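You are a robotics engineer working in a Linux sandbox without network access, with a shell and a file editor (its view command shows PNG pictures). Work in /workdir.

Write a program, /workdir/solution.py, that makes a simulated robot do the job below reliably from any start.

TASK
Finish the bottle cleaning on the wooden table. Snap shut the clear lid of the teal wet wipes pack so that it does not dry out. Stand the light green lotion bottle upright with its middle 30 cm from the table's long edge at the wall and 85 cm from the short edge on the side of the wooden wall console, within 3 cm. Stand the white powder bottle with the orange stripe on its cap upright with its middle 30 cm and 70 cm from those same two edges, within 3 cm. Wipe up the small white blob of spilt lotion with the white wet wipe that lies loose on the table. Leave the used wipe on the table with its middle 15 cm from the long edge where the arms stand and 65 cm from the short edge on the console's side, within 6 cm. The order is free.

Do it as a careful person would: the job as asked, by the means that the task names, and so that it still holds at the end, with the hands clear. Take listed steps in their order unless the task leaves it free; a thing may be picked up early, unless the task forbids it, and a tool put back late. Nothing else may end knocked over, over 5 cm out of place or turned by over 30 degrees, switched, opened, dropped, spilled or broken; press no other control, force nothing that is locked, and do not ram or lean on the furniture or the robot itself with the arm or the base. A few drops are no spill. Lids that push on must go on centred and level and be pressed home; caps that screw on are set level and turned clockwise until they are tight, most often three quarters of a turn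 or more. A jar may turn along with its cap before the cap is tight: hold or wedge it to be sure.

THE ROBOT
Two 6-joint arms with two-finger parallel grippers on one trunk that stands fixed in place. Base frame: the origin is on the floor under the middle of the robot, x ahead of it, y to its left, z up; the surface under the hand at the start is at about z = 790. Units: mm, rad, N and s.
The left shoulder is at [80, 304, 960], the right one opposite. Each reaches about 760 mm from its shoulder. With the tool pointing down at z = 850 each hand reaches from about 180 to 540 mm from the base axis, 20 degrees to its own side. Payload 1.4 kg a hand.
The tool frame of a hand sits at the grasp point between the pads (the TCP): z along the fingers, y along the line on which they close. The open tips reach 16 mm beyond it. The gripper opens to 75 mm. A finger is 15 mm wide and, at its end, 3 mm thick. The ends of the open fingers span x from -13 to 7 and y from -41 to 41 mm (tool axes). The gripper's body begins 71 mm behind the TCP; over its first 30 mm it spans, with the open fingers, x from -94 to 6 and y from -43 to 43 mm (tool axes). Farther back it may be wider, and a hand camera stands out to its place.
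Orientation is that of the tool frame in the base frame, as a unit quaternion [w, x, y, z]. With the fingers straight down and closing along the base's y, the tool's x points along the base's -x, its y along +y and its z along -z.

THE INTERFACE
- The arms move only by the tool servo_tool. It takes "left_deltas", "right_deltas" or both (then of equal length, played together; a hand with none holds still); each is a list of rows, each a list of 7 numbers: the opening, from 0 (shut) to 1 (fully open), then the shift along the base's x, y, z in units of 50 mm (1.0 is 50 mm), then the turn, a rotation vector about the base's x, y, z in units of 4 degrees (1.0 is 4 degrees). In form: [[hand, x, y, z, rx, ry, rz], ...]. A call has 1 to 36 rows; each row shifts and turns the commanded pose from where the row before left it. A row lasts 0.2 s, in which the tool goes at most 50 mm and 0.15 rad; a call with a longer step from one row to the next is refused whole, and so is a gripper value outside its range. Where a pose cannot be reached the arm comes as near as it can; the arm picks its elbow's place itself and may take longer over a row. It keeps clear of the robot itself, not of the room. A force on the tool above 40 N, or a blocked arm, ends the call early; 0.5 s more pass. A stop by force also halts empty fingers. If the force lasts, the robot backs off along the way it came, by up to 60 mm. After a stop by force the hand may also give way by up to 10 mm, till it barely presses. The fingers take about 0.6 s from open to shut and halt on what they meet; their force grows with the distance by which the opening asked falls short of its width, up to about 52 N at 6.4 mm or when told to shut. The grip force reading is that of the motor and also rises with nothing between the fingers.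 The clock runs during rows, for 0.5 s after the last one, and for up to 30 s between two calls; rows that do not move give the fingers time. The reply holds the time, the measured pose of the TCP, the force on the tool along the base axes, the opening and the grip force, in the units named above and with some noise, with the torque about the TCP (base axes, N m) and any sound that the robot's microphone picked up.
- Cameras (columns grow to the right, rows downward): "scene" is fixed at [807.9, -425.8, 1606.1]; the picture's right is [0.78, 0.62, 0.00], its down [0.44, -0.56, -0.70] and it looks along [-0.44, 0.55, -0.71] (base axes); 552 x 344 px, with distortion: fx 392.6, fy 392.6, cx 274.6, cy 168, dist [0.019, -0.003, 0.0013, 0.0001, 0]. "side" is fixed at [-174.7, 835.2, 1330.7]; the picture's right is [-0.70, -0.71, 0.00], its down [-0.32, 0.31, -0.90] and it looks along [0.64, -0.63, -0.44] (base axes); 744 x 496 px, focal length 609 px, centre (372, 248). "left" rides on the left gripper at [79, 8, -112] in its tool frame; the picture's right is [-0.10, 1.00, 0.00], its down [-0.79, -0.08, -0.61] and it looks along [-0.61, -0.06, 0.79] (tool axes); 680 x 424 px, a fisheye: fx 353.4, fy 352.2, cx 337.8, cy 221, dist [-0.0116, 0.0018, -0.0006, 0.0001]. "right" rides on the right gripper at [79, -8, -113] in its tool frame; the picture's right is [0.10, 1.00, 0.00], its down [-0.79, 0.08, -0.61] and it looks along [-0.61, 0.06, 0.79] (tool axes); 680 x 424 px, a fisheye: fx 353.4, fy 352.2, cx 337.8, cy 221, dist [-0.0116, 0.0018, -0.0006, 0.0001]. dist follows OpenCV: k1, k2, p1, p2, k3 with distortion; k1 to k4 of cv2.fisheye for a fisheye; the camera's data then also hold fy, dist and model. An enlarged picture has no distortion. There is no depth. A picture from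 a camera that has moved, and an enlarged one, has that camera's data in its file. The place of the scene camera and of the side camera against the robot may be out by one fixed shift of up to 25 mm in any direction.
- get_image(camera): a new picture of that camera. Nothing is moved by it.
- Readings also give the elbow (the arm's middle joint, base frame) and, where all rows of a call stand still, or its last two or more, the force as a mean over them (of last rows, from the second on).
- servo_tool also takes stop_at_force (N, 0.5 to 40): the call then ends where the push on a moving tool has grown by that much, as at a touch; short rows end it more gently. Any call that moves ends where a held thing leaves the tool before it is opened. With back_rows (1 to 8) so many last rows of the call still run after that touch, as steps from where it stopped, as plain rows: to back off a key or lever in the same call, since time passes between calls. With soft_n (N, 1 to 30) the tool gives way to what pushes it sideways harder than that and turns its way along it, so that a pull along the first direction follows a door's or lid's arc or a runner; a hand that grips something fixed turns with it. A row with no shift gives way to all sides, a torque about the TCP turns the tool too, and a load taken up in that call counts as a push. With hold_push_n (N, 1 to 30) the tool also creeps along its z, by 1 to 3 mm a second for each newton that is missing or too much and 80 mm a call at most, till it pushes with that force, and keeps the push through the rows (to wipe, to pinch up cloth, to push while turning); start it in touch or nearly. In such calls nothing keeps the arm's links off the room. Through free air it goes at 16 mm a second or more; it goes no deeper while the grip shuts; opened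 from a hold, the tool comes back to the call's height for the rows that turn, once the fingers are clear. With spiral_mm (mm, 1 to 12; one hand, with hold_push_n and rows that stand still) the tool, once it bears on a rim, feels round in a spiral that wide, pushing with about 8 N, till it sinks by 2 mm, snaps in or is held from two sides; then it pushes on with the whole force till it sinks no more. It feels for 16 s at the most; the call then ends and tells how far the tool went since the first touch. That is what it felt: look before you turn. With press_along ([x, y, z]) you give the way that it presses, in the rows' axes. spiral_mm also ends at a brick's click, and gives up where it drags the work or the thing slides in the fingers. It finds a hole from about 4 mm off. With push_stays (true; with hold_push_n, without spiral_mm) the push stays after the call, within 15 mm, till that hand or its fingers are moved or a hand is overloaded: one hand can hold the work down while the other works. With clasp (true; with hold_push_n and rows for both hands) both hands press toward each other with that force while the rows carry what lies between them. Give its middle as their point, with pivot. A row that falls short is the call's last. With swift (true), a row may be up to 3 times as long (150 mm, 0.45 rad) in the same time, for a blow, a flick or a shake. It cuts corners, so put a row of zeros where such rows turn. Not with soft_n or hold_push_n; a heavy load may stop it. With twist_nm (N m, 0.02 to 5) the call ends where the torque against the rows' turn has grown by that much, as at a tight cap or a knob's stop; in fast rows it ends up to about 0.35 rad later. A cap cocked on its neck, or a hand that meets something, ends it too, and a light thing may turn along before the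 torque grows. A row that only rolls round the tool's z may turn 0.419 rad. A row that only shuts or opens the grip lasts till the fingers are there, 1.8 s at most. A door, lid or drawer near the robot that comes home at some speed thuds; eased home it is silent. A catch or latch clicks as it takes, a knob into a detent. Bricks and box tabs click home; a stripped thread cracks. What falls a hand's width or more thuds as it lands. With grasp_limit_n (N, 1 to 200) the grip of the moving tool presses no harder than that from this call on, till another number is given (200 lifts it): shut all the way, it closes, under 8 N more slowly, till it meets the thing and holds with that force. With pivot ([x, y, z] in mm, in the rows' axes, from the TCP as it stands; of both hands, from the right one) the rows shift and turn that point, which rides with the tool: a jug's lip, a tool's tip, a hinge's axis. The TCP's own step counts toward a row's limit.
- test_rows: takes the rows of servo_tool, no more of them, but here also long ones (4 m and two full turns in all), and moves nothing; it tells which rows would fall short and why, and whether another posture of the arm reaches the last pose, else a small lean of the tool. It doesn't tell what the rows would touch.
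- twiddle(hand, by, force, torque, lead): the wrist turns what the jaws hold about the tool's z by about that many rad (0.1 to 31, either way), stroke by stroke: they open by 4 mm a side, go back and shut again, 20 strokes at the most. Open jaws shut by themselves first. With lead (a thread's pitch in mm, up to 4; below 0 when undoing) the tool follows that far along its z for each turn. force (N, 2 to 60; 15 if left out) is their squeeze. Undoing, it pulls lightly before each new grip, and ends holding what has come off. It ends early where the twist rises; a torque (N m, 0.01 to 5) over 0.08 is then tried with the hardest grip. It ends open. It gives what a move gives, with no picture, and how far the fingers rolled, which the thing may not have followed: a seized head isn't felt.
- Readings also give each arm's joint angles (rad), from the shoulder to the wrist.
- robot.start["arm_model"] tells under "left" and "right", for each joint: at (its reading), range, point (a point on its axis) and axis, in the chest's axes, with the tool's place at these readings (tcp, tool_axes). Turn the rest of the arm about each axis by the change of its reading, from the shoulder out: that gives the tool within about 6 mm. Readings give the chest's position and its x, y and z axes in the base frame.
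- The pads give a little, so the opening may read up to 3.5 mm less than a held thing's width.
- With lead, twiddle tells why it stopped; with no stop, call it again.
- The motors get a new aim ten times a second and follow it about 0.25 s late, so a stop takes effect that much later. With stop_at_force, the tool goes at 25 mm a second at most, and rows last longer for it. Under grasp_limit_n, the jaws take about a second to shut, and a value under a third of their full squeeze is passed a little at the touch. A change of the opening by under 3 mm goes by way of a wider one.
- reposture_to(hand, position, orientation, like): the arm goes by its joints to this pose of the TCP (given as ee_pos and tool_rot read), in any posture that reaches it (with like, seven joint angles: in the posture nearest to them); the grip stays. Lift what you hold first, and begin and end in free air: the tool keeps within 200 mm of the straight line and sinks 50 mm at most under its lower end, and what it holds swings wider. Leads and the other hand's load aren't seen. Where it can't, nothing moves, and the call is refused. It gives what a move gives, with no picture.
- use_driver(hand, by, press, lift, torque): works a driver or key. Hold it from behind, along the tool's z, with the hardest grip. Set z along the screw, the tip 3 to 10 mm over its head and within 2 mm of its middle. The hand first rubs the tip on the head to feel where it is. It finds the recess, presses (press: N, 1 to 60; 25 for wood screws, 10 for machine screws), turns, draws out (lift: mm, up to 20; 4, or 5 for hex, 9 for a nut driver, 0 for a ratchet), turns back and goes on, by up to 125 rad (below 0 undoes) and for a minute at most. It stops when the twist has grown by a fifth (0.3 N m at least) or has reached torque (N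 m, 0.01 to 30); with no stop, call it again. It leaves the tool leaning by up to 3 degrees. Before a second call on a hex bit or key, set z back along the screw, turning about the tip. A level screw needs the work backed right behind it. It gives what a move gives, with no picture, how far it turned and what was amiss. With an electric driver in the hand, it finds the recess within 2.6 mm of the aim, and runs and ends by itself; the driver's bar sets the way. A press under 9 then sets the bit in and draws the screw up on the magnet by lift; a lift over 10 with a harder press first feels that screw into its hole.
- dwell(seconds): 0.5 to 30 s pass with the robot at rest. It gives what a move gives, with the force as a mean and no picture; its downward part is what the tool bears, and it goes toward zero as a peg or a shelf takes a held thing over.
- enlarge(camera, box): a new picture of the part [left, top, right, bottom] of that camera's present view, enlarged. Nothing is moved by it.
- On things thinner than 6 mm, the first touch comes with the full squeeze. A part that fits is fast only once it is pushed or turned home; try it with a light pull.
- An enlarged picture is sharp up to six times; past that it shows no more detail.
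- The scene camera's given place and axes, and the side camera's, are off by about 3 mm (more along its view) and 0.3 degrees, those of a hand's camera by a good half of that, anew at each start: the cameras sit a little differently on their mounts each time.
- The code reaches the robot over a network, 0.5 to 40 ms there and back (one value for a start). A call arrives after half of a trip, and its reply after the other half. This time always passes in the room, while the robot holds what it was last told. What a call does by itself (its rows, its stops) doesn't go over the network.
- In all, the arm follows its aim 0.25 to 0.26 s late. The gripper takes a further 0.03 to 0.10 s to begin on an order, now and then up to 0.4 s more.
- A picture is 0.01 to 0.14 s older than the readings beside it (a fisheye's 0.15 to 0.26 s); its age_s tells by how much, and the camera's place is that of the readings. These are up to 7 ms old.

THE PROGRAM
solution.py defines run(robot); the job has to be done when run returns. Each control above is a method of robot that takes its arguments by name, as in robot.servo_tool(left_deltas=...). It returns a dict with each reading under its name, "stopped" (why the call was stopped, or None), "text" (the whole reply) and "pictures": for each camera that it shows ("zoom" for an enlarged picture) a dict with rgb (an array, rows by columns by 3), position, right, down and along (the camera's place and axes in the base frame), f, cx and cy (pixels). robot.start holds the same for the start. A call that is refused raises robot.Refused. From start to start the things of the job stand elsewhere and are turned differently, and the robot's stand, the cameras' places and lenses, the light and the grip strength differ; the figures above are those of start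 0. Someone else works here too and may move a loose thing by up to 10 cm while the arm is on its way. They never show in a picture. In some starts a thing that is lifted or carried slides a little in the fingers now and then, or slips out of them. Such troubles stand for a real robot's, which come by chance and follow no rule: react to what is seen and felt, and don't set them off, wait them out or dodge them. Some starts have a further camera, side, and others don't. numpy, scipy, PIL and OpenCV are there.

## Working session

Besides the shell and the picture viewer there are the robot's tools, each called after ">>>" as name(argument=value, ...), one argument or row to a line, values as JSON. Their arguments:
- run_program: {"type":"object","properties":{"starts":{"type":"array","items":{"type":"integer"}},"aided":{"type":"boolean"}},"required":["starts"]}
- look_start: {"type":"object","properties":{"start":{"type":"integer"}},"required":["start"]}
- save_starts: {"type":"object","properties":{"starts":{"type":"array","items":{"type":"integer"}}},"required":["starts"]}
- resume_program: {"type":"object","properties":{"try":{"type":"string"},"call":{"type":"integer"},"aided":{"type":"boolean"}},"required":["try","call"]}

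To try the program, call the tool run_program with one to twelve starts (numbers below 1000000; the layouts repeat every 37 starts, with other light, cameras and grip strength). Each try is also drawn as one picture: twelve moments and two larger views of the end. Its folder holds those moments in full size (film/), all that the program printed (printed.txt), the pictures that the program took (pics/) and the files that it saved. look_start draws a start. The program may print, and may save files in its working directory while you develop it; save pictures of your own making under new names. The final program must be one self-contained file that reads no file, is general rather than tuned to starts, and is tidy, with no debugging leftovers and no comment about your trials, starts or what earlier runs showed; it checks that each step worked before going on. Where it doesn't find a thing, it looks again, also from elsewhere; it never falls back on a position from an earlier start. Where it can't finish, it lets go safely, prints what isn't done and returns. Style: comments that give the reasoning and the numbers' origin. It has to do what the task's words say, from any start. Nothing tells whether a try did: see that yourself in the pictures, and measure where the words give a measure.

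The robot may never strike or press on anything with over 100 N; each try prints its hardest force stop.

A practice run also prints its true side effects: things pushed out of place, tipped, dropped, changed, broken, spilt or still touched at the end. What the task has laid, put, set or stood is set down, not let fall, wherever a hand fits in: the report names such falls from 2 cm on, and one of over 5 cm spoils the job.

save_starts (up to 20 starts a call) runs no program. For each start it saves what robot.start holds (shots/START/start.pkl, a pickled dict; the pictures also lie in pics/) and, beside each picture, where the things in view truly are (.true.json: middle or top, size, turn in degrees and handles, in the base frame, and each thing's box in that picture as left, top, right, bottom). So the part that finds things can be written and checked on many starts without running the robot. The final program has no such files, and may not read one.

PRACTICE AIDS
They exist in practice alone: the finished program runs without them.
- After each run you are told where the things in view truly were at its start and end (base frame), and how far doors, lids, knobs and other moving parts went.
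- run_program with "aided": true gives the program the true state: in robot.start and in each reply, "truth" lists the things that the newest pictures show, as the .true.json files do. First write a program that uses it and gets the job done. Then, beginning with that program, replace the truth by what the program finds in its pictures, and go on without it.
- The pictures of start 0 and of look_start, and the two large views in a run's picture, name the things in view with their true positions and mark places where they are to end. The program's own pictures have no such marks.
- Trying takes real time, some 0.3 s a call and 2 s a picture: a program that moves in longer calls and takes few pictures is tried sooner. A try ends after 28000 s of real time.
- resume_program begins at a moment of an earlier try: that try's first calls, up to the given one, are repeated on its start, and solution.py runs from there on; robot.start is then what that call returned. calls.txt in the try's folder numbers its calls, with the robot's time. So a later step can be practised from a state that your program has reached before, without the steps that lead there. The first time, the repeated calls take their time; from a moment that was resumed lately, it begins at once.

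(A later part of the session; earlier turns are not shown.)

View /workdir/dev/m0.png

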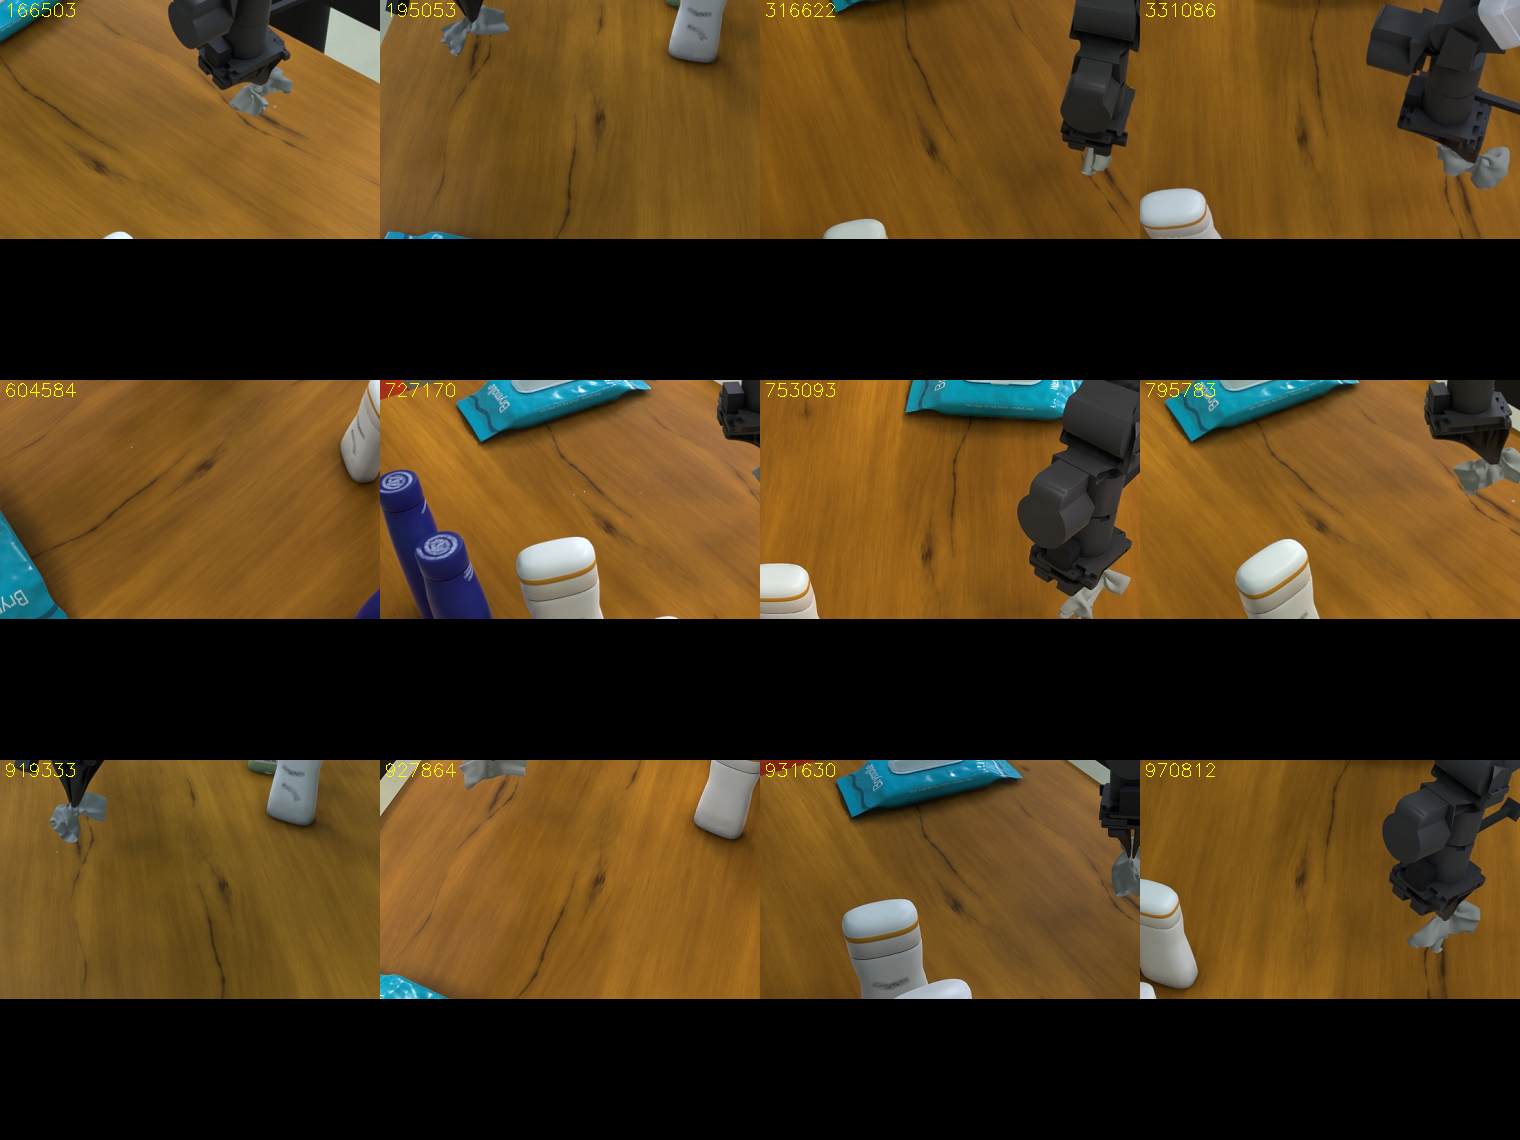

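View /workdir/dev/m1.png

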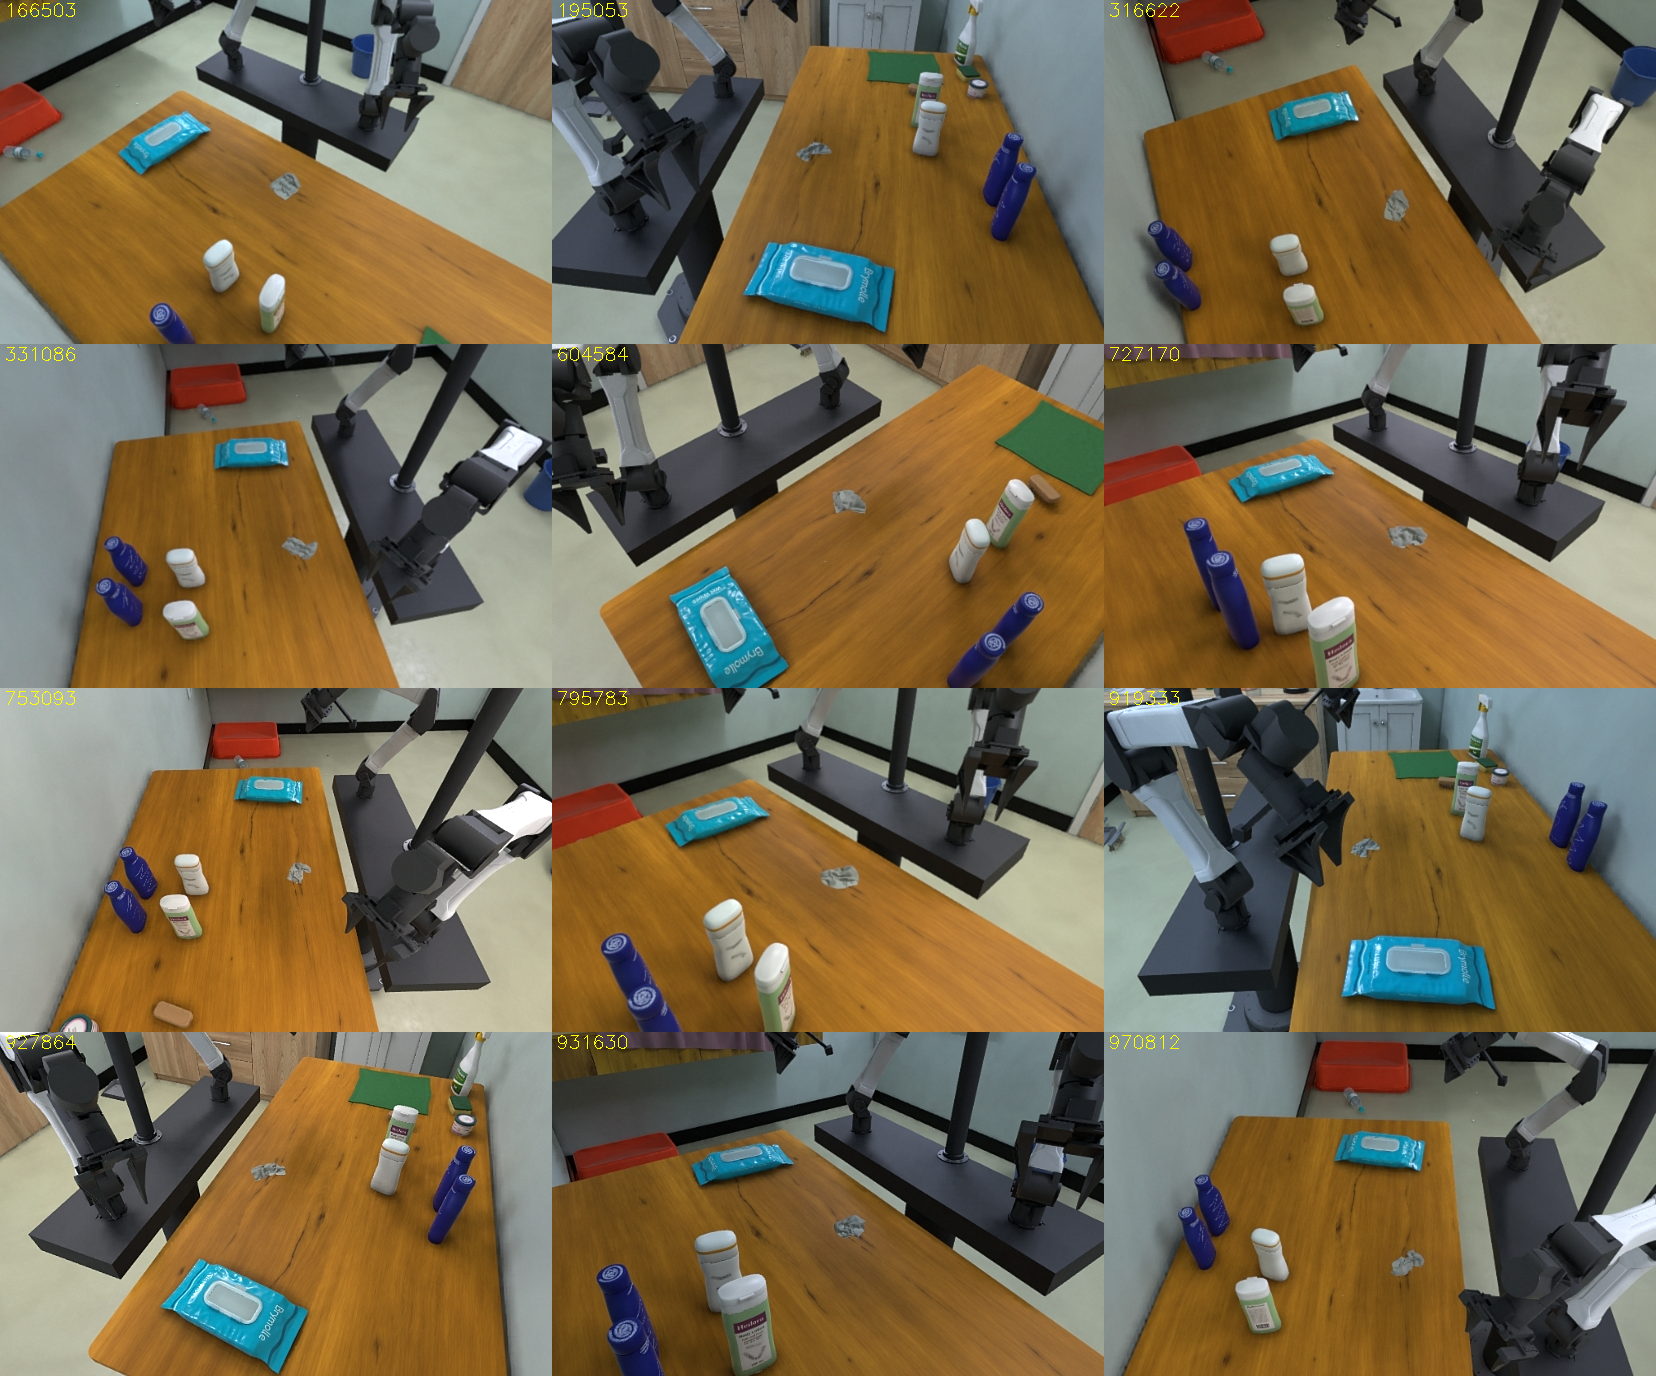

